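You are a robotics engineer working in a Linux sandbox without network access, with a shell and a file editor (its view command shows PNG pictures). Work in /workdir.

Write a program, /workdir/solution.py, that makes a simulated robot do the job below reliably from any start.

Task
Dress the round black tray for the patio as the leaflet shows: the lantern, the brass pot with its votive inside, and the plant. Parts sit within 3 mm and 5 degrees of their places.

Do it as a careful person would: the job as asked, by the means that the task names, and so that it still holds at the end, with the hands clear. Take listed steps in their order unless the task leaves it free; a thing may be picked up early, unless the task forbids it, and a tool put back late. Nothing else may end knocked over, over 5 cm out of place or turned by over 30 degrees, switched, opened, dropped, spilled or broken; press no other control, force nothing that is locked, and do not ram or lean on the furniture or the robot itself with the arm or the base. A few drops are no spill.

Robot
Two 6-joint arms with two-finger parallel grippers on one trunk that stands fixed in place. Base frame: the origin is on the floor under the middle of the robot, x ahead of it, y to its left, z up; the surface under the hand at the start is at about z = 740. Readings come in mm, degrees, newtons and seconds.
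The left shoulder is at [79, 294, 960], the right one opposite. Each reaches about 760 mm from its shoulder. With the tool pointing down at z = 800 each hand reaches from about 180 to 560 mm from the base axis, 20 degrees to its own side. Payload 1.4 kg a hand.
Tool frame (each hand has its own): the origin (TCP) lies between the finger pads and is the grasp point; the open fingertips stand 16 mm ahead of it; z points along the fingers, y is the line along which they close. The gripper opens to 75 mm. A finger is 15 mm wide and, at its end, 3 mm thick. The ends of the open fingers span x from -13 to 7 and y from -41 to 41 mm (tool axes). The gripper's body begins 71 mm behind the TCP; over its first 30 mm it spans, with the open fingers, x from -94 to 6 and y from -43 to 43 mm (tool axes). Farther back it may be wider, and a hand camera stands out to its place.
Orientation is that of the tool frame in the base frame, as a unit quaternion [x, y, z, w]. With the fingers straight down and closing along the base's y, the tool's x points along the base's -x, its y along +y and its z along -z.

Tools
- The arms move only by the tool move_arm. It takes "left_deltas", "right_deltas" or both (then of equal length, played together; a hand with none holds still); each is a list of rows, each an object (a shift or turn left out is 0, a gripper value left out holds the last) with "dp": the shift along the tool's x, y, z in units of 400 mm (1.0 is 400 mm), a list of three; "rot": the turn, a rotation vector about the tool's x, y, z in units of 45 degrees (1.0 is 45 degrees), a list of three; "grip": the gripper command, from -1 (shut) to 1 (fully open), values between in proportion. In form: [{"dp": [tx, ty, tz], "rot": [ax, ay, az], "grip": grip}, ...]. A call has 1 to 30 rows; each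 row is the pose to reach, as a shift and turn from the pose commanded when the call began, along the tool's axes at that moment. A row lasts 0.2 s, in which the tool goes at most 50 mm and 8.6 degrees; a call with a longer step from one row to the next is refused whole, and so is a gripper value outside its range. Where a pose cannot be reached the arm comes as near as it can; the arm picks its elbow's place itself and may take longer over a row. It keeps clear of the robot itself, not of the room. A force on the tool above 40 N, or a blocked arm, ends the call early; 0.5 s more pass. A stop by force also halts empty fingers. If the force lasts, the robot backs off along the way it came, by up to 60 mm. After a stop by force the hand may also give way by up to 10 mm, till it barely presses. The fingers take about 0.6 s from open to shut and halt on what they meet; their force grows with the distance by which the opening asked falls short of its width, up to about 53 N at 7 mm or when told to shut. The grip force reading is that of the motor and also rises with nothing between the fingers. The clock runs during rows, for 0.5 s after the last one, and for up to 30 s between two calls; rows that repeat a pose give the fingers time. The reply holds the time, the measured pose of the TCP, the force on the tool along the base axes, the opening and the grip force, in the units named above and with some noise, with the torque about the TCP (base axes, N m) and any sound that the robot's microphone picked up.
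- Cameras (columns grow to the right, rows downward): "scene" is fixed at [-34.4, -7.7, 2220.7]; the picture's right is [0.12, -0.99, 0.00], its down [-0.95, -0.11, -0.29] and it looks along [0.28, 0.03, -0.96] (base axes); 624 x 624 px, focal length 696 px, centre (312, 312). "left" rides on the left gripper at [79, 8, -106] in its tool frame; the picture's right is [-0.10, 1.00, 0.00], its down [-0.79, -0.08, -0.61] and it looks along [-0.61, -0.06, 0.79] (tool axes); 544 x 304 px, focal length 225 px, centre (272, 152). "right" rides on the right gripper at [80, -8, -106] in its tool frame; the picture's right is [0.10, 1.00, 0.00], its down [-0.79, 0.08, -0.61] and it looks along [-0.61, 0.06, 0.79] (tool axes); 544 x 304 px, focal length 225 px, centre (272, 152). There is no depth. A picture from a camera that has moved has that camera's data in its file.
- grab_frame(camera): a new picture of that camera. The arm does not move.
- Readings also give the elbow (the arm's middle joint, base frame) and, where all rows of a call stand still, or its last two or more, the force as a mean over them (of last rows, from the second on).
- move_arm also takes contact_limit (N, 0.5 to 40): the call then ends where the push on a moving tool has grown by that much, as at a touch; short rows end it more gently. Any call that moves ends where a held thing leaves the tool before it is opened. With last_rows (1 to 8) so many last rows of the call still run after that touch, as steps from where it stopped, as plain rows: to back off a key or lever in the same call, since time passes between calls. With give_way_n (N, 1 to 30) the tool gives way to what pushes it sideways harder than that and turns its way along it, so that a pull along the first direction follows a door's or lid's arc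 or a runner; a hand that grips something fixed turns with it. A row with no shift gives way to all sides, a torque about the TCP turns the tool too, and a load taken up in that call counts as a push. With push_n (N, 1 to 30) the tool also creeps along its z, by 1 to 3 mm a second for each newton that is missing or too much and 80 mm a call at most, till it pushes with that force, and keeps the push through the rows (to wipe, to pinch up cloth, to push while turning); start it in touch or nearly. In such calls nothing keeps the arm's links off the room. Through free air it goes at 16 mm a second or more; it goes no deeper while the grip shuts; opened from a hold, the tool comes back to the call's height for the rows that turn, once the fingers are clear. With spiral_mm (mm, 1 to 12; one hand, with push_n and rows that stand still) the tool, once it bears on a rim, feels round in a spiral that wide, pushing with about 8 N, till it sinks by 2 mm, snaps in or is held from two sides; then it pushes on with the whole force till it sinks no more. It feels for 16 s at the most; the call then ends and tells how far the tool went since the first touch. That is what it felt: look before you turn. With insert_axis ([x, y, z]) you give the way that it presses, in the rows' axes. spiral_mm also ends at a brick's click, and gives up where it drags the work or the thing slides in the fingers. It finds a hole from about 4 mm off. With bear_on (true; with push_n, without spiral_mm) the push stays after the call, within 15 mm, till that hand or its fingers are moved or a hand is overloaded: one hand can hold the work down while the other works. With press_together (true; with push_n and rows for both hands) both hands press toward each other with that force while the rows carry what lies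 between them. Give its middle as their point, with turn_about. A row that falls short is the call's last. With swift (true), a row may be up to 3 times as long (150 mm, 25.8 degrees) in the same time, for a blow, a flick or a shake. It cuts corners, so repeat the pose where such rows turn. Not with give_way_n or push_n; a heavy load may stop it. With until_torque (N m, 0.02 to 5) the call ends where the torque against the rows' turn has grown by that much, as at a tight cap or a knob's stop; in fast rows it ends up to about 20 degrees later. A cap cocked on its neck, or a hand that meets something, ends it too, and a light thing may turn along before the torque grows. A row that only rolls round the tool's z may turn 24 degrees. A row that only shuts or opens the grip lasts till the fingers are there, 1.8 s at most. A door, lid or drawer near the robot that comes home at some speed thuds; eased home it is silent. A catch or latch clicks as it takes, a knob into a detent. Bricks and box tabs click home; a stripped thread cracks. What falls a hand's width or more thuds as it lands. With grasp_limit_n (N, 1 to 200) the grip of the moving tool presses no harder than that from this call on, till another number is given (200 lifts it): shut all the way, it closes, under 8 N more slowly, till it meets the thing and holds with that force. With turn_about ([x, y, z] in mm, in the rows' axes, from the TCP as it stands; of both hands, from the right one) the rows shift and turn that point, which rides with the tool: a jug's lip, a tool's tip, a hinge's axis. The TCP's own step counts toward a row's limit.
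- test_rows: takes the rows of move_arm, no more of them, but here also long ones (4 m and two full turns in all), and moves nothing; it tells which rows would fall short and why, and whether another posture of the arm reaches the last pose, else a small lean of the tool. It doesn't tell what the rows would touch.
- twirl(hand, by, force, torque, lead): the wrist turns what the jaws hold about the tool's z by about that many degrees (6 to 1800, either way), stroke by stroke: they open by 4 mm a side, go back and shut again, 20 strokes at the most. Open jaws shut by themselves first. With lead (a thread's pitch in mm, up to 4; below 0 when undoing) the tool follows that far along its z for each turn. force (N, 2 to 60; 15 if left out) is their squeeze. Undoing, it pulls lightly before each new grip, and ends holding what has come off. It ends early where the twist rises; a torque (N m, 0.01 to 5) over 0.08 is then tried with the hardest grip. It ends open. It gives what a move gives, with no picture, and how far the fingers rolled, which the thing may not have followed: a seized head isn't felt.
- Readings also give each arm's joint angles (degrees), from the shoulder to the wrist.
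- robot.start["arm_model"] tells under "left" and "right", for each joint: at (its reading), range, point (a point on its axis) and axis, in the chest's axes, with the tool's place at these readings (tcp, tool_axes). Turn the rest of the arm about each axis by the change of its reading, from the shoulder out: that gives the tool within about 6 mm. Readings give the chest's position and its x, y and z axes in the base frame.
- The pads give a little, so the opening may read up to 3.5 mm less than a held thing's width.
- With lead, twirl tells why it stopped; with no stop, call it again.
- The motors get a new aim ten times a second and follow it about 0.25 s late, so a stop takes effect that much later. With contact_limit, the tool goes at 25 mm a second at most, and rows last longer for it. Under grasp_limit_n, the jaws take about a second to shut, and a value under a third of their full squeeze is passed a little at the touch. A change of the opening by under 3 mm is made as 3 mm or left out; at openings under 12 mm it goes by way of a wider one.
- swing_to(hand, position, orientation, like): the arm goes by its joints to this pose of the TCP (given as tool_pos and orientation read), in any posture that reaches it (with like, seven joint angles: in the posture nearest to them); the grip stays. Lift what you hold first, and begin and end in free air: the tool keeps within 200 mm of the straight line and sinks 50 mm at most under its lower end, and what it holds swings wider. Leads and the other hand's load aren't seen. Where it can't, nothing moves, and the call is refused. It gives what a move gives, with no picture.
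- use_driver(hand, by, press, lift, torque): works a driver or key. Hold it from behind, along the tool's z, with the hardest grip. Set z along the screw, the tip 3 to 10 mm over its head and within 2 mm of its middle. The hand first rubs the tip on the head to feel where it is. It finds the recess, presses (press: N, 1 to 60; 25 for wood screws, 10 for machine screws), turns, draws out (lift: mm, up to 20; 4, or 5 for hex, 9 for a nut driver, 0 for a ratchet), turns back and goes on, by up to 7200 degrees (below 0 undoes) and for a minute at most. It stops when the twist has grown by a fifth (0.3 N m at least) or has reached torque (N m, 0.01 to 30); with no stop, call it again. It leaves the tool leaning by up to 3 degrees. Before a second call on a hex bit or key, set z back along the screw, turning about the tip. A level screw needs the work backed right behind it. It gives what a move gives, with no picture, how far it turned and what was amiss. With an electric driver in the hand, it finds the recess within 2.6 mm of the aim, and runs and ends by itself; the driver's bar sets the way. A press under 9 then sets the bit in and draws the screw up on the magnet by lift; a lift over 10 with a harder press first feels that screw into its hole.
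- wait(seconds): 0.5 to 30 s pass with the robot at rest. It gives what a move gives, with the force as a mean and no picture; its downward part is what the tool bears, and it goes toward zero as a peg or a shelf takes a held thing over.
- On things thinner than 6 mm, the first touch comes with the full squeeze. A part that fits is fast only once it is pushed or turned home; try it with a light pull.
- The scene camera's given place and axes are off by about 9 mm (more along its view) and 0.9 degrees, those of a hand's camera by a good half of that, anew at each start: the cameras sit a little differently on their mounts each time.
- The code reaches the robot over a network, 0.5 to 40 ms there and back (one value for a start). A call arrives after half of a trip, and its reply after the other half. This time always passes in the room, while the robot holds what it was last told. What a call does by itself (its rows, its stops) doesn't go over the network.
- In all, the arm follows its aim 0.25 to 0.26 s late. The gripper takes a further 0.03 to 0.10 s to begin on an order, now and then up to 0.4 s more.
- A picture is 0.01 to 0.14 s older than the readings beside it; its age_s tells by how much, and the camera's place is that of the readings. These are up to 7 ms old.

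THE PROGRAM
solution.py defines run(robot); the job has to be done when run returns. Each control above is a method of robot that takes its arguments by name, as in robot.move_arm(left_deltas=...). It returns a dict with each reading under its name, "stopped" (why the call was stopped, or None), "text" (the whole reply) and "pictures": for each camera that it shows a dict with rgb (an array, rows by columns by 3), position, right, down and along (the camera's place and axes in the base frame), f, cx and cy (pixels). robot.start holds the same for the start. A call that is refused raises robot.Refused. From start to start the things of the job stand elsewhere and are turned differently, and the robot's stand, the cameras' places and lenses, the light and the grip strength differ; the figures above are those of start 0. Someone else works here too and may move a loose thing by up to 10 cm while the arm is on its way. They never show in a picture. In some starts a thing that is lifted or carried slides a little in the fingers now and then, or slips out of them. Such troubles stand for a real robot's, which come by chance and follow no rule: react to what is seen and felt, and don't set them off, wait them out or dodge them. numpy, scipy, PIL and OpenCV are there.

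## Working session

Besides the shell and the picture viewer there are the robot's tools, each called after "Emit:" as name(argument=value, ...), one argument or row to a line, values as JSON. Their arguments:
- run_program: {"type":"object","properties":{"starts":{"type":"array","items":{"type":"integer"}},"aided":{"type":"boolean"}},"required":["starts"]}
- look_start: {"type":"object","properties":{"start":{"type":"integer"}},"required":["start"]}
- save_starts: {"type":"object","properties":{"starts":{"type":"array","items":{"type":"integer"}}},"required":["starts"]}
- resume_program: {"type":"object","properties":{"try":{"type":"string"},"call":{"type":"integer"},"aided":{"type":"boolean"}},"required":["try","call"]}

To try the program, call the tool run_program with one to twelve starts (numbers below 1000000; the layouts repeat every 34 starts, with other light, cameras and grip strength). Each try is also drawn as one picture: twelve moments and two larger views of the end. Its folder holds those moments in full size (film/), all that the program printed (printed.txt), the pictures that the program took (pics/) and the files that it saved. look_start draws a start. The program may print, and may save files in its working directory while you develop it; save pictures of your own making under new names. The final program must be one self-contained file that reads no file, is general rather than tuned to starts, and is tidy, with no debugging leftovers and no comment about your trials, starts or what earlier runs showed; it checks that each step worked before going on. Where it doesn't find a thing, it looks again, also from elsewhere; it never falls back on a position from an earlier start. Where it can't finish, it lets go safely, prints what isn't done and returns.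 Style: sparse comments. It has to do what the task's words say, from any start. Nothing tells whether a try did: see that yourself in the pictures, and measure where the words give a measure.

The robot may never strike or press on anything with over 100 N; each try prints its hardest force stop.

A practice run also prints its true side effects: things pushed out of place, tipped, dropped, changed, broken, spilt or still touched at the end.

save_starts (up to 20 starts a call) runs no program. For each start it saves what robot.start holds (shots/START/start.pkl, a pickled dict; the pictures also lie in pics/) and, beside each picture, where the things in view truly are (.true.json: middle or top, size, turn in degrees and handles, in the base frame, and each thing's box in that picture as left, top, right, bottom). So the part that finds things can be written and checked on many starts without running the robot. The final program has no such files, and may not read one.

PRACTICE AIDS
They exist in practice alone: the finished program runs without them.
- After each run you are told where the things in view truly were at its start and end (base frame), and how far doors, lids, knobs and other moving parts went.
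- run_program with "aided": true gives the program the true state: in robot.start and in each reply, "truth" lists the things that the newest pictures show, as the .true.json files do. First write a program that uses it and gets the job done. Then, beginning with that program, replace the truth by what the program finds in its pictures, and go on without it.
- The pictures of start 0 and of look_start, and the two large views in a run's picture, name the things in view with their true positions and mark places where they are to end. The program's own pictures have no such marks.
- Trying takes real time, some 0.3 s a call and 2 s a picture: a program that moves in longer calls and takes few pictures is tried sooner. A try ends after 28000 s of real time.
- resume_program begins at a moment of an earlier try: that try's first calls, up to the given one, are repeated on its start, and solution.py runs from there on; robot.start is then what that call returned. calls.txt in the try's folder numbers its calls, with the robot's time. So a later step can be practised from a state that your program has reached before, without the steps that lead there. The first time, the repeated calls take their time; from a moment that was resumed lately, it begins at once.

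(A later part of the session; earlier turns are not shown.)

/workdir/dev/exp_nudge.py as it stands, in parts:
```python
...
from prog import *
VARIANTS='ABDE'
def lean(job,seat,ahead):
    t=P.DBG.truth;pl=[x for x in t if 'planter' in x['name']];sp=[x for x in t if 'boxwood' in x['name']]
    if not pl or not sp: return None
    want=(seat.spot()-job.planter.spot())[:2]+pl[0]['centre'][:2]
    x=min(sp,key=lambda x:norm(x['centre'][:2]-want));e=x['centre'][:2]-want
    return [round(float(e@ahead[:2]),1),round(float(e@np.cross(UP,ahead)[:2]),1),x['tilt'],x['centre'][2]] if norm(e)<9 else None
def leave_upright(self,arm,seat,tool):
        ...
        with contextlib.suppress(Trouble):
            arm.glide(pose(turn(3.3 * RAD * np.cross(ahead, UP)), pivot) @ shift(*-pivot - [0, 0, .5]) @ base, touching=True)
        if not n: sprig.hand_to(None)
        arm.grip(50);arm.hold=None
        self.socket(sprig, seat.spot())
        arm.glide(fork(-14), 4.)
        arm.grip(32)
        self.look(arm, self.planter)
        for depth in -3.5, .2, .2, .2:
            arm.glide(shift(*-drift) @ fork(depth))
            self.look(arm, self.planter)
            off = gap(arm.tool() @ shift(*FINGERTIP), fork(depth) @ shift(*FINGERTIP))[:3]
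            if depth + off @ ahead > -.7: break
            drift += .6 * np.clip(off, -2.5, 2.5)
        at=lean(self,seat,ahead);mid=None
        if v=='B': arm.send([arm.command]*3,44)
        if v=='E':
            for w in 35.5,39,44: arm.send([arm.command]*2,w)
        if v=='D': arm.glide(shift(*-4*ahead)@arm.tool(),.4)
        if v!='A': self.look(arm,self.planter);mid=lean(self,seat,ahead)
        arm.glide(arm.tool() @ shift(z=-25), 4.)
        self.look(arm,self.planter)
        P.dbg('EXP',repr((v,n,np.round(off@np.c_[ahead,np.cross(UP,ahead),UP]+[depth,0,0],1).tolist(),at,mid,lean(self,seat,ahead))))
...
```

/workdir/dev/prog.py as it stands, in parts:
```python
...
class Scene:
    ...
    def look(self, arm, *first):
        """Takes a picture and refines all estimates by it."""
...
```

```bash
cd /workdir && cat > t153.py <<'E'
import sys,glob,re,collections,numpy as np
np.set_printoptions(precision=2,suppress=True,linewidth=200)
D=collections.defaultdict(list)
for f in sorted(sum((glob.glob(f'runs/{r}*/log.txt') for r in sys.argv[1:]),[])):
    t=open(f).read()
    for x in re.findall(r'\] EXP (.*)',t):
        x=eval(x);D[x[0]].append(x)
    print(f,len(re.findall('TROUBLE',t)),sorted(float(w) for w in re.findall(r'regrip (.*)',t))[::9])
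for v in sorted(D):
    rows=[x for x in D[v] if x[3] and x[5]]
    h=lambda k:np.bincount([min(x[k][2],4) for x in rows if x[k]],minlength=5)
    r=np.array([np.hypot(*x[5][:2]) for x in rows])
    print(v,len(rows),'tilt at',h(3),'mid',h(4) if rows[0][4] else '','end',h(5),'r>3',(r>3).sum(),'r>2.5',(r>2.5).sum(),'mean at',np.mean([x[3][:2] for x in rows],0),'end',np.mean([x[5][:2] for x in rows],0))
if '-v' in sys.argv:
    for v in sorted(D):
        for x in D[v]:
            if x[5] and x[5][2]>=2: print(x)
E
python t153.py 045 -v
```

```text
runs/045_start442/log.txt 1 [35.1, 36.3, 36.8, 37.2]
runs/045_start444/log.txt 2 [35.0, 36.1, 37.0]
runs/045_start447/log.txt 0 [34.8, 35.9, 36.6, 37.7]
runs/045_start448/log.txt 0 [35.0, 35.7, 36.4, 37.4]
runs/045_start449/log.txt 0 [36.2, 36.4, 36.9, 38.3]
runs/045_start451/log.txt 0 [35.8, 36.3, 36.8, 38.0]
A 46 tilt at [12 23  8  2  1] mid  end [ 6 13 14 12  1] r>3 3 r>2.5 12 mean at [0.98 0.07] end [0.5  0.03]
B 46 tilt at [18 18  7  2  1] mid [14 20  9  2  1] end [14 20  9  2  1] r>3 1 r>2.5 2 mean at [ 0.92 -0.14] end [ 0.69 -0.13]
D 46 tilt at [13 25  6  2  0] mid [16 12 11  5  2] end [14 13 10  7  2] r>3 3 r>2.5 6 mean at [0.87 0.16] end [0.65 0.09]
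E 46 tilt at [12 24 10  0  0] mid [ 5 17 21  3  0] end [ 6 16 21  3  0] r>3 1 r>2.5 5 mean at [0.88 0.02] end [0.45 0.14]
('A', 1, [0.6, 0.7, 0.1], [0.7, 0.5, 1, 858.0], None, [1.0, 2.7, 2, 858.0])
('A', 3, [0.7, -1.1, -0.3], [0.9, 0.4, 1, 858.0], None, [-0.6, -2.2, 3, 858.0])
('A', 1, [1.9, -3.8, 3.2], [3.1, -1.5, 3, 858.0], None, [3.1, -1.5, 3, 858.0])
('A', 6, [0.1, 0.3, 0.1], [1.4, 0.1, 1, 858.0], None, [-2.1, 0.9, 3, 858.0])
('A', 7, [-0.0, -2.3, -0.8], [0.5, -1.3, 1, 858.0], None, [-0.0, -2.1, 3, 858.0])
('A', 1, [0.8, -0.4, -0.7], [2.0, -0.3, 2, 858.0], None, [2.0, -0.3, 2, 858.0])
('A', 7, [-0.2, -0.2, -0.9], [0.6, -0.4, 1, 858.0], None, [0.1, -2.5, 3, 858.0])
('A', 3, [0.1, 2.2, -0.5], [1.5, 0.1, 1, 858.0], None, [-2.2, -1.3, 3, 858.0])
('A', 6, [0.8, 0.7, 0.2], [1.3, 0.9, 1, 858.0], None, [0.6, 2.8, 3, 858.0])
('A', 0, [1.3, 1.7, 2.3], [0.2, 1.1, 0, 858.0], None, [-1.7, 1.5, 3, 858.0])
('A', 5, [1.3, 1.0, 0.1], [1.3, 0.1, 2, 858.0], None, [1.3, 0.1, 2, 858.0])
('A', 1, [2.8, -1.7, 2.6], [1.8, -1.5, 2, 858.0], None, [1.8, -1.5, 2, 858.0])
('A', 6, [2.0, 1.7, 1.6], [0.6, 0.1, 2, 858.0], None, [2.0, -0.1, 2, 858.0])
('A', 7, [1.8, 1.0, 1.9], [2.1, 0.2, 2, 858.0], None, [2.1, 0.1, 2, 858.0])
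('A', 4, [0.3, -0.5, 0.8], [1.4, -0.7, 1, 858.0], None, [0.8, -2.0, 2, 858.0])
('A', 0, [1.7, 0.6, 1.0], [1.9, 0.2, 1, 858.0], None, [0.8, -2.6, 2, 858.0])
('A', 2, [-0.3, 0.0, -0.4], [0.6, -1.2, 0, 858.0], None, [-2.9, -0.2, 3, 858.0])
('A', 7, [1.6, 0.0, 1.7], [0.7, -0.2, 0, 858.0], None, [-1.9, 1.5, 2, 858.0])
('A', 5, [-0.1, 0.4, 1.0], [-0.7, 2.7, 2, 858.0], None, [-0.7, 2.7, 2, 858.0])
('A', 6, [2.0, -1.3, 3.6], [0.9, 1.1, 2, 858.0], None, [0.2, 3.0, 3, 858.0])
('A', 6, [2.0, 0.5, 0.9], [2.8, 1.4, 4, 858.0], None, [2.8, 1.4, 4, 858.0])
('A', 3, [1.6, 0.8, 0.8], [2.0, 1.2, 3, 858.0], None, [2.0, 1.2, 3, 858.0])
('A', 0, [2.5, 0.0, 3.2], [1.6, -0.3, 2, 858.0], None, [1.6, -0.3, 2, 858.0])
('A', 7, [-0.1, -0.5, -0.2], [0.7, 0.2, 0, 858.0], None, [-2.5, -1.4, 3, 858.0])
('A', 2, [1.8, -0.4, 1.8], [0.7, -0.2, 1, 858.0], None, [1.2, -1.1, 2, 858.0])
('A', 4, [1.0, 0.7, 0.3], [0.2, 0.7, 1, 858.0], None, [1.2, -1.1, 2, 858.0])
('A', 1, [-0.1, 0.9, -1.1], [0.7, 0.0, 0, 858.0], None, [-2.0, -1.6, 2, 858.0])
('B', 2, [1.0, 1.1, 1.6], [2.7, 0.1, 2, 858.0], [2.7, 0.1, 2, 858.0], [2.7, 0.1, 2, 858.0])
('B', 4, [0.8, 0.9, 2.8], [1.9, 0.8, 2, 858.0], [1.9, 0.8, 2, 858.0], [1.9, 0.8, 2, 858.0])
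('B', 3, [1.1, -1.6, 1.1], [1.1, -0.4, 2, 858.0], [1.1, -0.4, 2, 858.0], [1.1, -0.4, 2, 858.0])
('B', 4, [1.7, -2.3, -0.1], [1.9, -0.9, 3, 858.0], [1.9, -0.9, 3, 858.0], [1.9, -0.9, 3, 858.0])
('B', 6, [1.2, -0.4, 0.4], [1.4, -1.0, 2, 858.0], [1.4, -1.0, 2, 858.0], [1.4, -1.0, 2, 858.0])
('B', 2, [2.6, -1.1, 2.8], [1.9, -0.9, 2, 858.0], [1.9, -0.9, 2, 858.0], [1.9, -0.9, 2, 858.0])
('B', 0, [1.2, -0.1, 1.7], [0.7, 0.1, 1, 858.0], [0.8, -1.3, 2, 858.0], [0.8, -1.3, 2, 858.0])
('B', 5, [1.1, 1.1, 0.6], [1.8, 0.1, 1, 858.0], [-1.0, 1.2, 2, 858.0], [-1.0, 1.2, 2, 858.0])
('B', 6, [2.0, -0.6, 0.9], [1.4, -0.9, 2, 858.0], [1.4, -0.9, 2, 858.0], [1.4, -1.0, 2, 858.0])
('B', 2, [1.3, -0.6, 1.9], [0.6, 2.1, 3, 858.0], [0.6, 2.1, 3, 858.0], [0.6, 2.1, 3, 858.0])
('B', 3, [0.2, 0.8, -0.7], [0.2, 3.0, 4, 858.0], [0.2, 3.0, 4, 858.0], [0.2, 3.0, 4, 858.0])
('B', 1, [3.0, -1.8, 3.0], [2.0, -0.6, 2, 858.0], [2.0, -0.6, 2, 858.0], [2.0, -0.6, 2, 858.0])
('D', 7, [0.3, -0.1, 1.7], [1.2, 2.6, 3, 858.0], [1.2, 2.6, 3, 858.0], [1.2, 2.6, 3, 858.0])
('D', 3, [0.6, -1.8, 1.8], [1.8, -0.9, 1, 858.0], [2.1, -1.8, 2, 858.0], [2.1, -1.8, 2, 858.0])
('D', 5, [-0.5, 0.7, -0.4], [0.2, 0.1, 0, 858.0], [0.0, -2.1, 2, 858.0], [0.0, -2.1, 2, 858.0])
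('D', 6, [0.1, -0.1, -0.6], [0.2, 0.1, 0, 858.0], [-1.2, -0.2, 2, 858.0], [-1.7, -1.1, 2, 858.0])
('D', 4, [0.7, 2.0, -0.6], [0.9, 1.9, 1, 858.0], [0.9, 1.9, 2, 858.0], [0.9, 1.9, 2, 858.0])
('D', 1, [1.0, 0.6, -0.0], [1.2, 0.9, 2, 858.0], [1.5, 1.9, 3, 858.0], [1.5, 1.9, 3, 858.0])
('D', 7, [1.1, 1.9, 1.2], [0.2, -0.7, 1, 858.0], [1.5, 1.1, 4, 858.0], [1.5, 1.1, 4, 858.0])
('D', 7, [0.5, -1.2, 1.0], [0.4, -1.3, 1, 858.0], [3.4, -0.2, 4, 858.0], [3.4, -0.2, 4, 858.0])
('D', 2, [1.6, -0.2, 1.6], [1.5, -0.5, 2, 858.0], [1.5, -0.5, 2, 858.0], [1.5, -0.5, 2, 858.0])
('D', 6, [-0.3, -0.9, -0.0], [0.7, 0.1, 2, 858.0], [0.1, -0.7, 2, 858.0], [0.1, -0.7, 2, 858.0])
('D', 2, [-0.6, 0.1, -0.4], [1.1, 0.2, 0, 858.0], [1.8, -1.6, 2, 858.0], [1.8, -1.6, 2, 858.0])
('D', 7, [0.5, 0.5, 1.2], [0.5, -0.5, 1, 858.0], [-1.7, -0.7, 1, 858.0], [2.1, 1.1, 3, 858.0])
('D', 0, [0.7, 1.8, -0.3], [0.9, 1.2, 1, 858.0], [0.2, 2.0, 2, 858.0], [0.2, 2.0, 2, 858.0])
('D', 1, [0.3, -0.3, -1.3], [-1.0, 0.4, 1, 858.0], [-1.9, 0.1, 2, 858.0], [-3.2, 0.7, 3, 858.0])
('D', 7, [1.2, -0.5, -0.3], [0.2, 3.0, 3, 858.0], [0.2, 3.0, 3, 858.0], [0.2, 3.0, 3, 858.0])
('D', 5, [1.0, -3.0, 0.2], [0.9, -1.1, 2, 858.0], [1.5, -2.3, 3, 858.0], [1.5, -2.3, 3, 858.0])
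('D', 1, [1.7, -0.9, 2.4], [1.6, -0.3, 2, 858.0], [1.6, -0.3, 2, 858.0], [1.6, -0.3, 2, 858.0])
('D', 5, [0.1, -0.5, -0.5], [1.2, 1.0, 2, 858.0], [1.2, 1.0, 3, 858.0], [1.2, 1.0, 3, 858.0])
('D', 3, [2.4, -1.0, 2.6], [1.2, -1.1, 1, 858.0], [1.5, 0.3, 2, 858.0], [1.5, 0.3, 2, 858.0])
('E', 7, [0.5, -1.5, 2.4], [1.2, -0.5, 1, 858.0], [1.5, -1.5, 2, 858.0], [1.5, -1.5, 2, 858.0])
('E', 2, [0.1, 0.6, 1.4], [0.9, 0.4, 0, 858.0], [-1.3, 0.5, 2, 858.0], [-1.3, 0.5, 2, 858.0])
('E', 0, [0.7, 0.7, 2.3], [1.9, 0.8, 2, 858.0], [1.9, 0.8, 2, 858.0], [1.9, 0.7, 2, 858.0])
('E', 6, [-0.3, 0.0, -0.7], [0.5, 0.7, 1, 858.0], [-1.4, -1.5, 2, 858.0], [-1.4, -1.5, 2, 858.0])
('E', 7, [0.2, 1.4, -1.3], [1.1, 1.0, 2, 858.0], [1.1, 1.0, 2, 858.0], [1.1, 1.0, 2, 858.0])
('E', 3, [-0.1, 1.4, -0.7], [1.3, 0.4, 1, 858.0], [-0.2, 1.7, 2, 858.0], [-0.2, 1.7, 2, 858.0])
('E', 5, [-0.3, -0.9, -0.1], [2.0, -0.3, 2, 858.0], [2.0, -0.3, 2, 858.0], [2.0, -0.3, 2, 858.0])
('E', 1, [0.4, -0.2, 2.3], [2.2, 2.0, 2, 858.0], [2.2, 2.0, 2, 858.0], [2.2, 2.0, 2, 858.0])
('E', 5, [0.4, 0.1, -0.4], [0.7, -0.3, 1, 858.0], [-3.2, 1.4, 3, 858.0], [-3.2, 1.4, 3, 858.0])
('E', 7, [1.8, 0.4, 1.0], [1.7, -0.0, 1, 858.0], [1.7, -0.0, 2, 858.0], [1.7, -0.0, 2, 858.0])
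('E', 2, [0.8, 0.6, -1.4], [1.2, 0.0, 1, 858.0], [-1.8, 0.6, 2, 858.0], [-1.8, 0.6, 2, 858.0])
('E', 6, [0.3, -0.9, 0.6], [1.3, 0.1, 2, 858.0], [1.5, 1.1, 3, 858.0], [1.5, 1.1, 3, 858.0])
('E', 0, [0.5, -0.3, 1.0], [1.1, -2.2, 2, 858.0], [1.1, -2.2, 2, 858.0], [1.1, -2.2, 2, 858.0])
('E', 2, [0.2, 1.0, 0.7], [1.2, -0.8, 0, 858.0], [-0.7, 1.6, 2, 858.0], [-0.7, 1.5, 2, 858.0])
('E', 5, [0.7, 0.1, 0.5], [0.7, 0.1, 1, 858.0], [-2.7, -0.9, 3, 858.0], [-2.7, -0.9, 3, 858.0])
('E', 0, [-0.1, 0.5, 0.4], [1.2, 0.2, 0, 858.0], [1.9, -1.7, 2, 858.0], [1.9, -1.7, 2, 858.0])
('E', 7, [-0.3, -0.7, -0.1], [0.6, -1.1, 1, 858.0], [0.9, -2.0, 2, 858.0], [0.9, -2.0, 2, 858.0])
('E', 4, [0.2, -0.3, 1.1], [1.5, -0.8, 1, 858.0], [1.5, -0.8, 2, 858.0], [1.5, -0.8, 2, 858.0])
('E', 3, [1.1, -0.2, 0.2], [2.1, -0.3, 2, 858.0], [2.1, -0.3, 2, 858.0], [2.1, -0.3, 2, 858.0])
('E', 4, [-0.1, -0.1, 0.4], [-0.7, 2.7, 2, 858.0], [-0.7, 2.7, 2, 858.0], [-0.7, 2.7, 2, 858.0])
('E', 3, [1.0, -0.2, 1.5], [0.2, 0.2, 1, 858.0], [0.0, 2.4, 2, 858.0], [0.0, 2.4, 2, 858.0])
('E', 7, [-0.3, -0.7, 0.2], [-1.0, -0.4, 1, 858.0], [0.6, 1.2, 2, 858.0], [0.6, 1.2, 2, 858.0])
('E', 2, [2.6, 0.7, 2.4], [1.3, 0.4, 2, 858.0], [1.3, 0.4, 2, 858.0], [1.3, 0.4, 2, 858.0])
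('E', 6, [-0.6, -0.1, 0.7], [0.8, -1.4, 2, 858.0], [0.8, -1.4, 2, 858.0], [0.8, -1.4, 2, 858.0])
```

```bash
cd /workdir && cat > t154.py <<'E'
import sys,glob,re,collections,numpy as np
np.set_printoptions(precision=2,suppress=True,linewidth=200)
X=[]
for f in sorted(sum((glob.glob(f'runs/{r}*/log.txt') for r in sys.argv[1:]),[])):
    X+=[eval(x) for x in re.findall(r'\] EXP (.*)',open(f).read())]
X=[x for x in X if x[3]]
o=np.array([x[2] for x in X]);a=np.array([x[3] for x in X])
for lo,hi in zip([-9,-.4,0,.4,.8,1.2,1.8],[-.4,0,.4,.8,1.2,1.8,9]):
    m=(o[:,0]>=lo)&(o[:,0]<hi);print('depth',lo,hi,m.sum(),'tilts',np.bincount(a[m,2].astype(int),minlength=5),'mean',a[m,:2].mean(0),'sd',a[m,:2].std(0))
for lo,hi in zip([0,.5,1,1.5,2],[.5,1,1.5,2,9]):
    m=(abs(o[:,1])>=lo)&(abs(o[:,1])<hi);print('side',lo,hi,m.sum(),'tilts',np.bincount(a[m,2].astype(int),minlength=5))
print(np.corrcoef(np.c_[o,a[:,:2]].T))
E
python t154.py 045; grep -h TROUBLE runs/045*/log.txt | cut -c1-150; sed -n '/^class Friction/,/^class Arm/p' src/c_arm.py
```

```text
depth -9 -0.4 7 tilts [4 2 1 0 0] mean [ 0.54 -0.47] sd [0.33 0.62]
depth -0.4 0 42 tilts [21 17  4  0  0] mean [ 0.6  -0.02] sd [0.69 0.83]
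depth 0 0.4 42 tilts [21 16  3  1  1] mean [0.79 0.09] sd [0.63 0.85]
depth 0.4 0.8 31 tilts [ 3 25  3  0  0] mean [0.86 0.12] sd [0.59 0.88]
depth 0.8 1.2 22 tilts [ 2 13  7  0  0] mean [1.06 0.01] sd [0.71 0.55]
depth 1.2 1.8 26 tilts [ 4 14  4  4  0] mean [1.24 0.2 ] sd [0.56 0.89]
depth 1.8 9 14 tilts [0 3 9 1 1] mean [ 1.65 -0.27] sd [0.7  0.85]
side 0 0.5 75 tilts [34 30 10  1  0]
side 0.5 1 59 tilts [16 28 10  3  2]
side 1 1.5 28 tilts [ 4 18  6  0  0]
side 1.5 2 14 tilts [1 9 4 0 0]
side 2 9 8 tilts [0 5 1 2 0]
[[ 1.   -0.09  0.6   0.43 -0.01]
 [-0.09  1.   -0.16 -0.08  0.4 ]
 [ 0.6  -0.16  1.    0.27 -0.1 ]
 [ 0.43 -0.08  0.27  1.   -0.11]
 [-0.01  0.4  -0.1  -0.11  1.  ]]
[54] TROUBLE Trouble('the planter is not where it was')
[145] TROUBLE Trouble('the right arm was stopped')
[374] TROUBLE Trouble('the sprig cannot be made out')
class Friction:
    """Learns how far each joint's command has to lead the joint, and where a stop has left the robot's command."""

    def __init__(self):
        self.x = np.r_[np.zeros(6), .33, .45, .3, 1, 1, 1, 0, -.03, -.04, 0, -.5, 0, 0, .125, .16, .35, .1, 0, 0]
        self.P = np.diag(np.r_[[.12] * 6, .08, [.15] * 5, 0, .02, .02, .2, .3, 0, 0, .025, .025, .2, .2, 0, 0, [0] * 6] ** 2)

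    @staticmethod
    def terms(way, torque, per_kg):
        diagonal = [np.eye(6) * v[..., None] for v in (1 + 0 * way, way, torque, way * abs(torque))]
        return np.concatenate(diagonal + [-(per_kg / STIFFNESS / RAD)[..., None]], -1)

    def expect_load(self, kg):
        k = len(self.x) - 1
        self.x[k] = kg
        self.P[k] = self.P[:, k] = 0
        self.P[k, k] = (kg / 4) ** 2

    def expect_offset(self, twists):
        self.P[-6:, -6:] += 1.5 ** 2 * (twists @ twists.T + 4 * np.eye(6))

    def learn(self, terms, twists, ran, lead, travel):
        """Learns from the joints that ran. Returns how far the robot's command is from the one assumed."""
        to_joints = np.linalg.solve(twists.T @ twists + .1 * np.eye(6), twists.T)
        H, surprise = np.c_[terms, -to_joints][ran], (lead - terms @ self.x)[ran]
        self.P[:6, :6] += np.diag(np.full(6, .02 ** 2 + .07 ** 2 * min(travel, 1)))
        gain = self.P @ H.T @ np.linalg.inv(H @ self.P @ H.T + np.diag(.17 ** 2 + surprise ** 2 / 6))
        step = gain @ surprise
        self.x += step[:-6]
        self.P -= gain @ H @ self.P
        return to_joints @ step[-6:]


class Arm:
```

```bash
cd /workdir && cat > t155.py <<'E'
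import sys,glob,re,collections,numpy as np
np.set_printoptions(precision=2,suppress=True,linewidth=200)
S=[]
for f in sorted(sum((glob.glob(f'runs/{r}*/log.txt') for r in sys.argv[1:]),[])):
    for d,v in re.findall(r'\] nudge (\S+) \[(.*)\]',open(f).read()):
        v=np.array(v.split(),float);d=float(d)
        if d<-3: S.append([])
        S[-1].append((d,v-[d,0,0]))
for k in range(5):
    e=np.array([s[k][1] for s in S if len(s)>k])
    if len(e): print(k,len(e),'mean',e.mean(0),'sd',e.std(0),'pct',np.percentile(e[:,0],[5,25,50,75,95]))
e0=np.array([s[0][1] for s in S if len(s)>1]);e1=np.array([s[1][1] for s in S if len(s)>1])
print(np.linalg.lstsq(np.c_[e0,np.ones(len(e0))],e1,rcond=None)[0].T)
f=np.array([s[-1][1]+[s[-1][0],0,0] for s in S]);print('final',f.mean(0),f.std(0),np.percentile(f[:,0],[5,25,50,75,95]))
E
python t155.py 034 035 036 040 043; grep -h -B3 'nudge 0.2 \[ *[12]\.' runs/043*/log.txt | grep -E 'play|nudge' | cut -c1-170 | head -30
```

```text
0 195 mean [-0.43  0.01 -0.53] sd [1.02 1.02 1.23] pct [-1.96 -1.15 -0.42  0.22  1.08]
1 193 mean [-0.18  0.08 -0.15] sd [0.98 1.   1.23] pct [-1.77 -0.89 -0.17  0.38  1.65]
2 46 mean [0.27 0.12 0.36] sd [0.81 0.74 1.13] pct [-0.87 -0.25  0.19  0.74  1.53]
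3 2 mean [ 0.34 -0.53 -0.12] sd [0.2  0.29 0.09] pct [0.16 0.24 0.34 0.44 0.52]
[[ 0.06 -0.   -0.02 -0.16]
 [-0.23 -0.09  0.19  0.08]
 [ 0.12  0.12  0.04 -0.07]]
final [0.43 0.07 0.28] [0.76 0.87 1.03] [-0.55 -0.14  0.3   0.81  1.94]
    [427] play r 5 q [ 44.8   -1.72 141.76 -18.92  -4.8    2.5 ] err [-0.09 -0.01 -0.04 -0.35  0.29 -0.03] way [ 0  1 -1  0  0  1]
[428] nudge 0.2 [1.03 0.25 0.61]
    [388] play r 5 q [ 49.52  -4.55 153.01 -26.9  -33.37  16.31] err [-0.03 -0.1  -0.31  0.78  0.38  0.04] way [ 1 -1 -1  1 -1  1]
[389] nudge 0.2 [1.05 1.09 1.77]
    [547] play r 5 q [ 42.37 -17.11 147.79   3.3   -6.92   5.6 ] err [ 0.4   0.21 -0.46  0.64 -0.27  0.05] way [-1  1 -1  1  1 -1]
[548] nudge 0.2 [1.02 0.58 0.31]
    [470] play r 5 q [ 48.31  13.51 150.1  -58.1   -8.69   4.3 ] err [ 0.09 -0.06 -0.01  0.31 -0.18 -0.1 ] way [-1  1 -1  1  1  0]
[471] nudge 0.2 [ 1.12 -0.49 -0.41]
    [736] play r 5 q [ 59.92  18.49 110.19  11.59 -27.69  27.9 ] err [ 0.09 -0.05 -0.18 -0.08 -0.06 -0.19] way [-1  1 -1 -1  1 -1]
[737] nudge 0.2 [1.28 1.25 1.25]
```

```bash
cd /workdir && python - <<'E'
s=open('dev/exp_nudge.py').read()
s=s.replace("VARIANTS='ABDE'","VARIANTS='FGFG'")
s=s.replace("for depth in -3.5, .2, .2, .2:","for depth in (-3.5, -1.4, -.6, -.1, .3) if v=='F' else (-3.5,-1.9,-1.1,-.6,-.2):")
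s=s.replace("if depth + off @ ahead > -.7: break","if depth + off @ ahead > (-.7 if v=='F' else -1.2): break")
s=s.replace("if v=='B': arm.send","arm.send").replace("if v!='A': self.look(arm,self.planter);mid=lean(self,seat,ahead)","mid=None")
open('dev/exp_nudge.py','w').write(s)
E
cp dev/exp_nudge.py solution.py
```

```text
(no output)
```

Emit:
run_program(
  starts=[443,445,446,450,416],
  aided=true,
)

```text
start 443: the program ran to its end; ended at 1588 s after 1051 calls; force stops 0; side effects: none; picture: runs/046_start443/film.png
truly, at the start (base frame, mm): round tray middle [443.0, 54.0, 750.0], turned -91.0 degrees; lantern base middle [298.0, 307.0, 754.0], turned -91.0 degrees; battery candle middle [500.0, 277.0, 785.0], turned 44.0 degrees; lattice sleeve middle [545.0, 404.0, 815.0], turned -59.0 degrees; lantern lid middle [286.0, 465.0, 761.0], turned -88.0 degrees; brass pot middle [299.0, -192.0, 771.0], turned 88.0 degrees; scented votive middle [427.0, 396.0, 762.0], turned -7.0 degrees; pot lid middle [300.0, -413.0, 762.0], turned 165.0 degrees; round planter middle [691.0, -277.0, 789.0], turned 142.0 degrees; boxwood sprig middle [446.0, -246.0, 762.0], turned 108.0 degrees; boxwood sprig middle [536.0, -154.0, 762.0], turned -86.0 degrees; boxwood sprig middle [430.0, -465.0, 762.0], turned 116.0 degrees; boxwood sprig middle [656.0, -466.0, 762.0], turned -140.0 degrees; face panel middle [330.0, -620.0, 756.0], turned -90.0 degrees; panel rest middle [330.0, -620.0, 746.0], turned -90.0 degrees; sprig block middle [460.0, -360.0, 760.0], turned -90.0 degrees
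truly, at the end (base frame, mm): round tray middle [443.0, 54.0, 750.0], turned -91.0 degrees; lantern base middle [298.0, 307.0, 754.0], turned -91.0 degrees; battery candle middle [500.0, 277.0, 785.0], turned 44.0 degrees; lattice sleeve middle [545.0, 404.0, 815.0], turned -59.0 degrees; lantern lid middle [286.0, 465.0, 761.0], turned -88.0 degrees; brass pot middle [299.0, -192.0, 771.0], turned 88.0 degrees; scented votive middle [427.0, 396.0, 762.0], turned -7.0 degrees; pot lid middle [300.0, -413.0, 762.0], turned 165.0 degrees; round planter middle [451.0, -30.0, 794.0], turned 180.0 degrees; boxwood sprig middle [475.0, -55.0, 858.0], turned 180.0 degrees; boxwood sprig middle [476.0, -5.0, 858.0], turned 92.0 degrees; boxwood sprig middle [426.0, -54.0, 858.0], turned -163.0 degrees; boxwood sprig middle [427.0, -5.0, 858.0], turned 143.0 degrees; face panel middle [330.0, -620.0, 756.0], turned -90.0 degrees; panel rest middle [330.0, -620.0, 746.0], turned -90.0 degrees; time plate middle [370.0, 695.0, 758.0], turned -90.0 degrees
Not in place: pot, lantern base, votive, candle, sleeve, pot lid, lantern lid.

start 445: the program ran to its end; ended at 1532 s after 992 calls; force stops 0; side effects: none; picture: runs/046_start445/film.png
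truly, at the start (base frame, mm): round tray middle [431.0, 102.0, 750.0], turned -91.0 degrees; lantern base middle [423.0, 347.0, 754.0], turned -91.0 degrees; battery candle middle [538.0, 384.0, 785.0], turned -35.0 degrees; lattice sleeve middle [488.0, 506.0, 815.0], turned -89.0 degrees; lantern lid middle [315.0, 521.0, 761.0], turned -94.0 degrees; brass pot middle [326.0, -154.0, 771.0], turned -113.0 degrees; scented votive middle [649.0, 435.0, 762.0], turned 28.0 degrees; pot lid middle [312.0, -298.0, 762.0], turned -82.0 degrees; round planter middle [493.0, -151.0, 789.0], turned 109.0 degrees; boxwood sprig middle [773.0, -304.0, 763.0], turned 23.0 degrees; boxwood sprig middle [671.0, -107.0, 765.0], turned 164.0 degrees; boxwood sprig middle [468.0, -412.0, 762.0], turned -97.0 degrees; boxwood sprig middle [326.0, -405.0, 762.0], turned -15.0 degrees; face panel middle [380.0, -570.0, 756.0], turned -90.0 degrees; panel rest middle [380.0, -570.0, 746.0], turned -90.0 degrees; sprig block middle [510.0, -310.0, 760.0], turned -90.0 degrees
truly, at the end (base frame, mm): round tray middle [431.0, 102.0, 750.0], turned -91.0 degrees; lantern base middle [423.0, 347.0, 754.0], turned -91.0 degrees; battery candle middle [538.0, 384.0, 785.0], turned -35.0 degrees; lattice sleeve middle [488.0, 506.0, 815.0], turned -89.0 degrees; lantern lid middle [315.0, 521.0, 761.0], turned -94.0 degrees; brass pot middle [326.0, -154.0, 771.0], turned -113.0 degrees; scented votive middle [649.0, 435.0, 762.0], turned 28.0 degrees; pot lid middle [312.0, -298.0, 762.0], turned -82.0 degrees; round planter middle [439.0, 17.0, 794.0], turned 91.0 degrees; boxwood sprig middle [416.0, -6.0, 858.0], turned -89.0 degrees; boxwood sprig middle [415.0, 42.0, 858.0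], turned 162.0 degrees; boxwood sprig middle [465.0, -6.0, 858.0], turned 92.0 degrees; boxwood sprig middle [464.0, 43.0, 858.0], turned 107.0 degrees; face panel middle [380.0, -570.0, 756.0], turned -90.0 degrees; panel rest middle [380.0, -570.0, 746.0], turned -90.0 degrees
Not in place: pot, lantern base, votive, candle, sleeve, pot lid, lantern lid.

start 446: the program ran to its end; ended at 1451 s after 968 calls; force stops 0; side effects: none; picture: runs/046_start446/film.png
truly, at the start (base frame, mm): round tray middle [474.0, -41.0, 750.0], turned -95.0 degrees; lantern base middle [351.0, 216.0, 754.0], turned 90.0 degrees; battery candle middle [460.0, 206.0, 785.0], turned 110.0 degrees; lattice sleeve middle [661.0, 261.0, 815.0], turned -117.0 degrees; lantern lid middle [365.0, 397.0, 761.0], turned -104.0 degrees; brass pot middle [301.0, -309.0, 771.0], turned -88.0 degrees; scented votive middle [491.0, 280.0, 762.0], turned 133.0 degrees; pot lid middle [333.0, -474.0, 762.0], turned 18.0 degrees; round planter middle [490.0, -305.0, 789.0], turned -87.0 degrees; boxwood sprig middle [515.0, -485.0, 803.0], turned -47.0 degrees; boxwood sprig middle [632.0, -304.0, 762.0], turned -153.0 degrees; boxwood sprig middle [690.0, -457.0, 763.0], turned 174.0 degrees; boxwood sprig middle [628.0, -519.0, 763.0], turned -17.0 degrees; time plate middle [420.0, 595.0, 758.0], turned -90.0 degrees; day plate middle [485.0, 570.0, 758.0], turned -90.0 degrees; sprig block middle [507.0, -464.0, 760.0], turned -86.0 degrees
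truly, at the end (base frame, mm): round tray middle [474.0, -41.0, 750.0], turned -95.0 degrees; lantern base middle [351.0, 216.0, 754.0], turned 90.0 degrees; battery candle middle [460.0, 206.0, 785.0], turned 110.0 degrees; lattice sleeve middle [661.0, 261.0, 815.0], turned -117.0 degrees; lantern lid middle [365.0, 397.0, 761.0], turned -104.0 degrees; brass pot middle [334.0, -366.0, 771.0], turned -87.0 degrees; scented votive middle [491.0, 280.0, 762.0], turned 133.0 degrees; pot lid middle [333.0, -474.0, 762.0], turned 18.0 degrees; round planter middle [480.0, -125.0, 794.0], turned 1.0 degrees; boxwood sprig middle [506.0, -149.0, 858.0], turned 47.0 degrees; boxwood sprig middle [505.0, -100.0, 858.0], turned 140.0 degrees; boxwood sprig middle [457.0, -150.0, 858.0], turned -163.0 degrees; boxwood sprig middle [457.0, -99.0, 858.0], turned -10.0 degrees; time plate middle [420.0, 595.0, 758.0], turned -90.0 degrees; face panel middle [380.0, -720.0, 756.0], turned -90.0 degrees; panel rest middle [380.0, -720.0, 746.0], turned -90.0 degrees
Not in place: pot, lantern base, votive, candle, sleeve, pot lid, lantern lid.

start 450: the program ran to its end; ended at 1470 s after 979 calls; force stops 0; side effects: none; picture: runs/046_start450/film.png
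truly, at the start (base frame, mm): round tray middle [347.0, 86.0, 750.0], turned -92.0 degrees; lantern base middle [265.0, 358.0, 754.0], turned 155.0 degrees; battery candle middle [425.0, 308.0, 785.0], turned 10.0 degrees; lattice sleeve middle [447.0, 462.0, 815.0], turned -6.0 degrees; lantern lid middle [272.0, 527.0, 761.0], turned 6.0 degrees; brass pot middle [230.0, -182.0, 771.0], turned 148.0 degrees; scented votive middle [553.0, 561.0, 762.0], turned 84.0 degrees; pot lid middle [254.0, -366.0, 762.0], turned -3.0 degrees; round planter middle [405.0, -160.0, 789.0], turned -90.0 degrees; boxwood sprig middle [536.0, -118.0, 763.0], turned 27.0 degrees; boxwood sprig middle [534.0, -339.0, 762.0], turned -142.0 degrees; boxwood sprig middle [565.0, -233.0, 763.0], turned -107.0 degrees; boxwood sprig middle [390.0, -443.0, 763.0], turned -82.0 degrees; sprig block middle [404.0, -342.0, 760.0], turned -92.0 degrees; face panel middle [280.0, -570.0, 756.0], turned -90.0 degrees; panel rest middle [280.0, -570.0, 746.0], turned -90.0 degrees
truly, at the end (base frame, mm): round tray middle [347.0, 86.0, 750.0], turned -92.0 degrees; lantern base middle [265.0, 358.0, 754.0], turned 155.0 degrees; battery candle middle [425.0, 308.0, 785.0], turned 10.0 degrees; lattice sleeve middle [447.0, 462.0, 815.0], turned -6.0 degrees; lantern lid middle [272.0, 527.0, 761.0], turned 6.0 degrees; brass pot middle [230.0, -182.0, 771.0], turned 148.0 degrees; scented votive middle [553.0, 561.0, 762.0], turned 84.0 degrees; pot lid middle [254.0, -366.0, 762.0], turned -3.0 degrees; round planter middle [356.0, -1.0, 794.0], turned -90.0 degrees; boxwood sprig middle [383.0, 24.0, 858.0], turned 110.0 degrees; boxwood sprig middle [329.0, 26.0, 858.0], turned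 89.0 degrees; boxwood sprig middle [381.0, -25.0, 858.0], turned 56.0 degrees; boxwood sprig middle [333.0, -24.0, 858.0], turned -67.0 degrees; face panel middle [280.0, -570.0, 756.0], turned -90.0 degrees; panel rest middle [280.0, -570.0, 746.0], turned -90.0 degrees; time plate middle [320.0, 745.0, 758.0], turned -90.0 degrees
Not in place: pot, lantern base, votive, candle, sleeve, pot lid, lantern lid.

start 416: the program ran to its end; ended at 1450 s after 954 calls; force stops 0; side effects: none; picture: runs/046_start416/film.png
truly, at the start (base frame, mm): round tray middle [347.0, 86.0, 750.0], turned -93.0 degrees; lantern base middle [265.0, 357.0, 754.0], turned 155.0 degrees; battery candle middle [426.0, 308.0, 785.0], turned 10.0 degrees; lattice sleeve middle [447.0, 461.0, 815.0], turned -6.0 degrees; lantern lid middle [272.0, 527.0, 761.0], turned 6.0 degrees; brass pot middle [230.0, -182.0, 771.0], turned 148.0 degrees; scented votive middle [553.0, 561.0, 762.0], turned 84.0 degrees; pot lid middle [254.0, -366.0, 762.0], turned -3.0 degrees; round planter middle [405.0, -160.0, 789.0], turned -90.0 degrees; boxwood sprig middle [536.0, -118.0, 763.0], turned 27.0 degrees; boxwood sprig middle [534.0, -339.0, 762.0], turned -142.0 degrees; boxwood sprig middle [565.0, -233.0, 763.0], turned -107.0 degrees; boxwood sprig middle [390.0, -443.0, 763.0], turned -82.0 degrees; sprig block middle [404.0, -342.0, 760.0], turned -92.0 degrees; face panel middle [280.0, -570.0, 756.0], turned -90.0 degrees; panel rest middle [280.0, -570.0, 746.0], turned -90.0 degrees
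truly, at the end (base frame, mm): round tray middle [347.0, 86.0, 750.0], turned -93.0 degrees; lantern base middle [265.0, 357.0, 754.0], turned 155.0 degrees; battery candle middle [426.0, 308.0, 785.0], turned 10.0 degrees; lattice sleeve middle [447.0, 461.0, 815.0], turned -6.0 degrees; lantern lid middle [272.0, 527.0, 761.0], turned 6.0 degrees; brass pot middle [230.0, -182.0, 771.0], turned 148.0 degrees; scented votive middle [553.0, 561.0, 762.0], turned 84.0 degrees; pot lid middle [254.0, -366.0, 762.0], turned -3.0 degrees; round planter middle [354.0, 0.0, 794.0], turned -90.0 degrees; boxwood sprig middle [379.0, 26.0, 858.0], turned 108.0 degrees; boxwood sprig middle [331.0, 25.0, 858.0], turned 90.0 degrees; boxwood sprig middle [379.0, -24.0, 858.0], turned 29.0 degrees; boxwood sprig middle [330.0, -23.0, 858.0], turned -19.0 degrees; face panel middle [280.0, -570.0, 756.0], turned -90.0 degrees; panel rest middle [280.0, -570.0, 746.0], turned -90.0 degrees; time plate middle [320.0, 745.0, 758.0], turned -90.0 degrees
Not in place: pot, lantern base, votive, candle, sleeve, pot lid, lantern lid.
```

```bash
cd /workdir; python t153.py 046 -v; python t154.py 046
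```

```text
runs/046_start416/log.txt 2 [36.0, 36.5, 37.4, 39.1]
runs/046_start443/log.txt 1 [36.2, 36.7, 37.2, 37.8]
runs/046_start445/log.txt 0 [35.6, 36.0, 36.5, 38.1]
runs/046_start446/log.txt 2 [34.9, 35.8, 36.2, 37.8]
runs/046_start450/log.txt 2 [35.6, 36.0, 36.7, 37.4]
F 80 tilt at [35 35 10  0  0] mid  end [25 34 19  2  0] r>3 2 r>2.5 6 mean at [ 1.12 -0.  ] end [ 0.66 -0.11]
G 80 tilt at [33 41  6  0  0] mid  end [24 33 12  9  2] r>3 3 r>2.5 9 mean at [0.76 0.09] end [0.52 0.1 ]
('F', 0, [0.6, 1.0, 1.0], [1.3, 0.8, 0, 858.0], None, [-0.7, -1.5, 2, 858.0])
('F', 7, [0.6, 0.9, 1.6], [0.6, 0.1, 0, 858.0], None, [-0.7, -1.4, 2, 858.0])
('F', 0, [2.2, -1.1, 1.2], [1.7, -0.8, 2, 858.0], None, [1.7, -0.8, 2, 858.0])
('F', 1, [2.3, -0.1, 1.0], [1.5, -0.6, 2, 858.0], None, [1.5, -0.6, 2, 858.0])
('F', 5, [0.9, -0.0, 0.3], [1.4, 0.2, 1, 858.0], None, [1.8, -0.8, 2, 858.0])
('F', 5, [-0.6, -0.7, -0.8], [2.0, 0.7, 1, 858.0], None, [-2.6, -1.3, 3, 858.0])
('F', 0, [1.8, -0.7, 2.3], [1.4, -0.4, 2, 858.0], None, [1.4, -0.4, 2, 858.0])
('F', 2, [-0.6, 1.2, -0.6], [0.6, 0.2, 0, 858.0], None, [-1.4, -0.7, 2, 858.0])
('F', 0, [3.3, 1.4, 2.1], [1.6, 0.5, 2, 858.0], None, [1.6, 0.5, 2, 858.0])
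('F', 1, [0.1, 2.6, -0.7], [1.3, 0.2, 2, 858.0], None, [1.3, 0.2, 2, 858.0])
('F', 2, [-0.3, 0.3, 0.6], [0.7, -1.1, 0, 858.0], None, [-2.1, -2.1, 2, 858.0])
('F', 5, [-0.3, -0.3, 0.8], [1.3, 0.2, 0, 858.0], None, [2.0, -1.7, 2, 858.0])
('F', 6, [2.0, -0.7, 2.5], [2.6, -0.4, 2, 858.0], None, [3.3, -2.2, 3, 858.0])
('F', 0, [-0.1, 2.4, 1.1], [2.1, 1.1, 2, 858.0], None, [2.1, 1.1, 2, 858.0])
('F', 4, [0.8, 0.6, 0.6], [1.2, 0.9, 0, 858.0], None, [-0.8, -2.5, 2, 858.0])
('F', 6, [0.7, -2.5, 4.2], [1.0, -1.0, 2, 858.0], None, [1.0, -1.0, 2, 858.0])
('F', 5, [0.4, -0.4, 0.9], [1.2, -0.8, 1, 858.0], None, [1.2, -0.8, 2, 858.0])
('F', 2, [2.6, -1.0, 1.1], [2.1, -1.0, 2, 858.0], None, [2.1, -1.0, 2, 858.0])
('F', 0, [-0.7, 0.6, 1.0], [0.3, -0.1, 0, 858.0], None, [-2.2, -2.1, 2, 858.0])
('F', 0, [-0.2, 0.3, 0.7], [0.6, 0.4, 0, 858.0], None, [-1.3, 1.1, 2, 858.0])
('F', 6, [2.2, 0.6, 1.4], [2.0, 0.1, 2, 858.0], None, [2.0, 0.1, 2, 858.0])
('G', 5, [1.2, 0.7, 0.9], [1.1, 1.1, 1, 858.0], None, [1.7, 2.4, 3, 858.0])
('G', 2, [-0.7, -0.1, 0.2], [2.1, 1.8, 2, 858.0], None, [2.1, 1.8, 2, 858.0])
('G', 6, [0.5, 0.3, 1.9], [0.8, 1.3, 0, 858.0], None, [1.7, 0.9, 2, 858.0])
('G', 3, [-0.9, 0.4, -0.4], [0.8, -1.1, 2, 858.0], None, [0.8, -1.1, 2, 858.0])
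('G', 1, [-0.5, 1.2, -1.0], [1.4, -0.9, 2, 858.0], None, [1.4, -0.9, 2, 858.0])
('G', 2, [-0.6, 1.4, 0.7], [0.2, 0.7, 0, 858.0], None, [-2.2, -1.2, 3, 858.0])
('G', 6, [-0.4, 0.5, 1.0], [0.2, 0.7, 0, 858.0], None, [-3.4, 0.3, 3, 858.0])
('G', 0, [-0.2, -0.4, -0.2], [0.8, -1.1, 1, 858.0], None, [2.0, -1.7, 2, 858.0])
('G', 2, [-0.0, 0.9, 1.4], [0.8, 0.5, 0, 858.0], None, [2.1, 1.1, 2, 858.0])
('G', 5, [-0.1, 0.4, -0.3], [0.8, 0.5, 0, 858.0], None, [1.0, -1.7, 3, 858.0])
('G', 3, [0.9, -1.1, 2.3], [0.7, 0.1, 0, 858.0], None, [0.1, -3.0, 3, 858.0])
('G', 1, [0.2, -0.4, -0.6], [0.5, -0.2, 0, 858.0], None, [-2.3, 0.6, 3, 858.0])
('G', 4, [-0.8, -0.2, 0.8], [0.5, -0.2, 0, 858.0], None, [-2.1, -1.7, 2, 858.0])
('G', 1, [-0.6, -0.9, 1.6], [0.1, -0.7, 0, 858.0], None, [0.7, 2.3, 3, 858.0])
('G', 4, [-0.6, -0.2, 1.9], [0.2, -0.6, 1, 858.0], None, [1.5, 1.2, 3, 858.0])
('G', 7, [-0.7, -0.1, 0.2], [0.3, -0.6, 1, 858.0], None, [1.7, 1.2, 2, 858.0])
('G', 5, [-0.4, 1.5, -0.6], [0.6, 0.3, 2, 858.0], None, [-0.3, 2.4, 4, 858.0])
('G', 6, [1.3, -1.7, 4.3], [2.1, -1.0, 2, 858.0], None, [2.1, -1.0, 2, 858.0])
('G', 1, [-1.0, 0.9, -0.6], [-0.7, -0.0, 1, 858.0], None, [-2.7, -0.9, 4, 858.0])
('G', 1, [-1.1, 0.2, -0.2], [0.0, 0.8, 0, 858.0], None, [-0.0, 3.9, 3, 858.0])
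('G', 4, [-0.3, -0.3, 1.8], [0.1, 0.7, 0, 858.0], None, [-1.5, -0.9, 2, 858.0])
('G', 4, [1.8, 1.9, 3.6], [1.9, 0.9, 2, 858.0], None, [1.9, 0.9, 2, 858.0])
('G', 7, [1.6, 0.5, 3.8], [1.2, 0.8, 1, 858.0], None, [2.0, 0.1, 2, 858.0])
depth -9 -0.4 54 tilts [23 28  3  0  0] mean [0.63 0.01] sd [0.54 0.62]
depth -0.4 0 27 tilts [16  9  2  0  0] mean [0.91 0.01] sd [0.6  0.68]
depth 0 0.4 26 tilts [14 11  1  0  0] mean [ 0.95 -0.01] sd [0.39 0.47]
depth 0.4 0.8 27 tilts [12 14  1  0  0] mean [1.11 0.16] sd [0.43 0.71]
depth 0.8 1.2 12 tilts [3 9 0 0 0] mean [1.19 0.08] sd [0.39 0.58]
depth 1.2 1.8 5 tilts [0 4 1 0 0] mean [1.5  0.54] sd [0.41 0.78]
depth 1.8 9 9 tilts [0 1 8 0 0] mean [ 1.73 -0.2 ] sd [0.48 0.58]
side 0 0.5 68 tilts [39 26  3  0  0]
side 0.5 1 43 tilts [18 22  3  0  0]
side 1 1.5 33 tilts [11 18  4  0  0]
side 1.5 2 11 tilts [0 8 3 0 0]
side 2 9 5 tilts [0 2 3 0 0]
[[ 1.   -0.08  0.49  0.52  0.04]
 [-0.08  1.   -0.19  0.02  0.51]
 [ 0.49 -0.19  1.    0.23  0.01]
 [ 0.52  0.02  0.23  1.    0.06]
 [ 0.04  0.51  0.01  0.06  1.  ]]
```

```bash
cd /workdir && cat > t156.py <<'E'
import sys,glob,re,collections,numpy as np
np.set_printoptions(precision=2,suppress=True,linewidth=200)
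X=[]
for f in sorted(sum((glob.glob(f'runs/{r}*/log.txt') for r in sys.argv[1:]),[])):
    X+=[eval(x) for x in re.findall(r'\] EXP (.*)',open(f).read())]
X=[x for x in X if x[5] and x[0] in 'BFG']
o=np.array([x[2] for x in X]);a=np.array([x[5] for x in X])
e=[-9,-.7,-.4,-.1,.2,.5,.8,1.2,1.8,9]
for lo,hi in zip(e,e[1:]):
    m=(o[:,0]>=lo)&(o[:,0]<hi);print('depth',lo,hi,m.sum(),'end tilts',np.bincount(a[m,2].astype(int),minlength=5),'mean r %.2f'%np.hypot(*a[m,:2].T).mean())
E
python t156.py 045 046; grep -h 'planter true' runs/046_start450/log.txt | sed 's/.*planter true \(\[[^]]*\]\).*/\1/' | uniq -c | tail -4;  for d in runs/045* runs/046*; do grep -h 'planter true' $d/log.txt | sed 's/.*planter true \(\[[^]]*\]\) t[0-9]* \(y[-0-9]*\).*/\1\2/' | uniq -c | tail -2 | tr '\n' ' '; echo; done
```

```text
depth -9 -0.7 24 end tilts [10 10  2  1  1] mean r 1.19
depth -0.7 -0.4 31 end tilts [11 11  5  4  0] mean r 1.36
depth -0.4 -0.1 27 end tilts [ 8 12  5  1  1] mean r 1.48
depth -0.1 0.2 34 end tilts [16 14  3  1  0] mean r 1.05
depth 0.2 0.5 20 end tilts [ 7 10  1  1  1] mean r 1.32
depth 0.5 0.8 28 end tilts [ 9 15  4  0  0] mean r 1.24
depth 0.8 1.2 18 end tilts [2 9 6 1 0] mean r 1.54
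depth 1.2 1.8 12 end tilts [0 5 4 3 0] mean r 1.90
depth 1.8 9 12 end tilts [ 0  1 10  1  0] mean r 2.04
     59 [354   1 794]
     33 [355   0 794]
      6 [356   0 794]
    126 [356  -1 794]
     81 [354 -42 794]y-1       5 [353 -42 794]y-1 
     58 [ 346 -112  794]y-91      61 [ 346 -112  794]y-90 
     13 [440   5 794]y-89      87 [440   6 794]y-89 
     48 [360 -78 794]y0     183 [359 -78 794]y1 
     58 [413  60 794]y-91       6 [413  59 794]y-90 
      1 [426 -55 799]y-90     234 [427 -53 794]y-90 
      1 [354   1 794]y-90     235 [354   0 794]y-90 
      1 [452 -30 799]y180     242 [451 -30 794]y180 
     39 [439  18 794]y91     145 [439  17 794]y91 
    148 [ 481 -126  794]y0      86 [ 480 -125  794]y1 
      6 [356   0 794]y-91     126 [356  -1 794]y-90 
```

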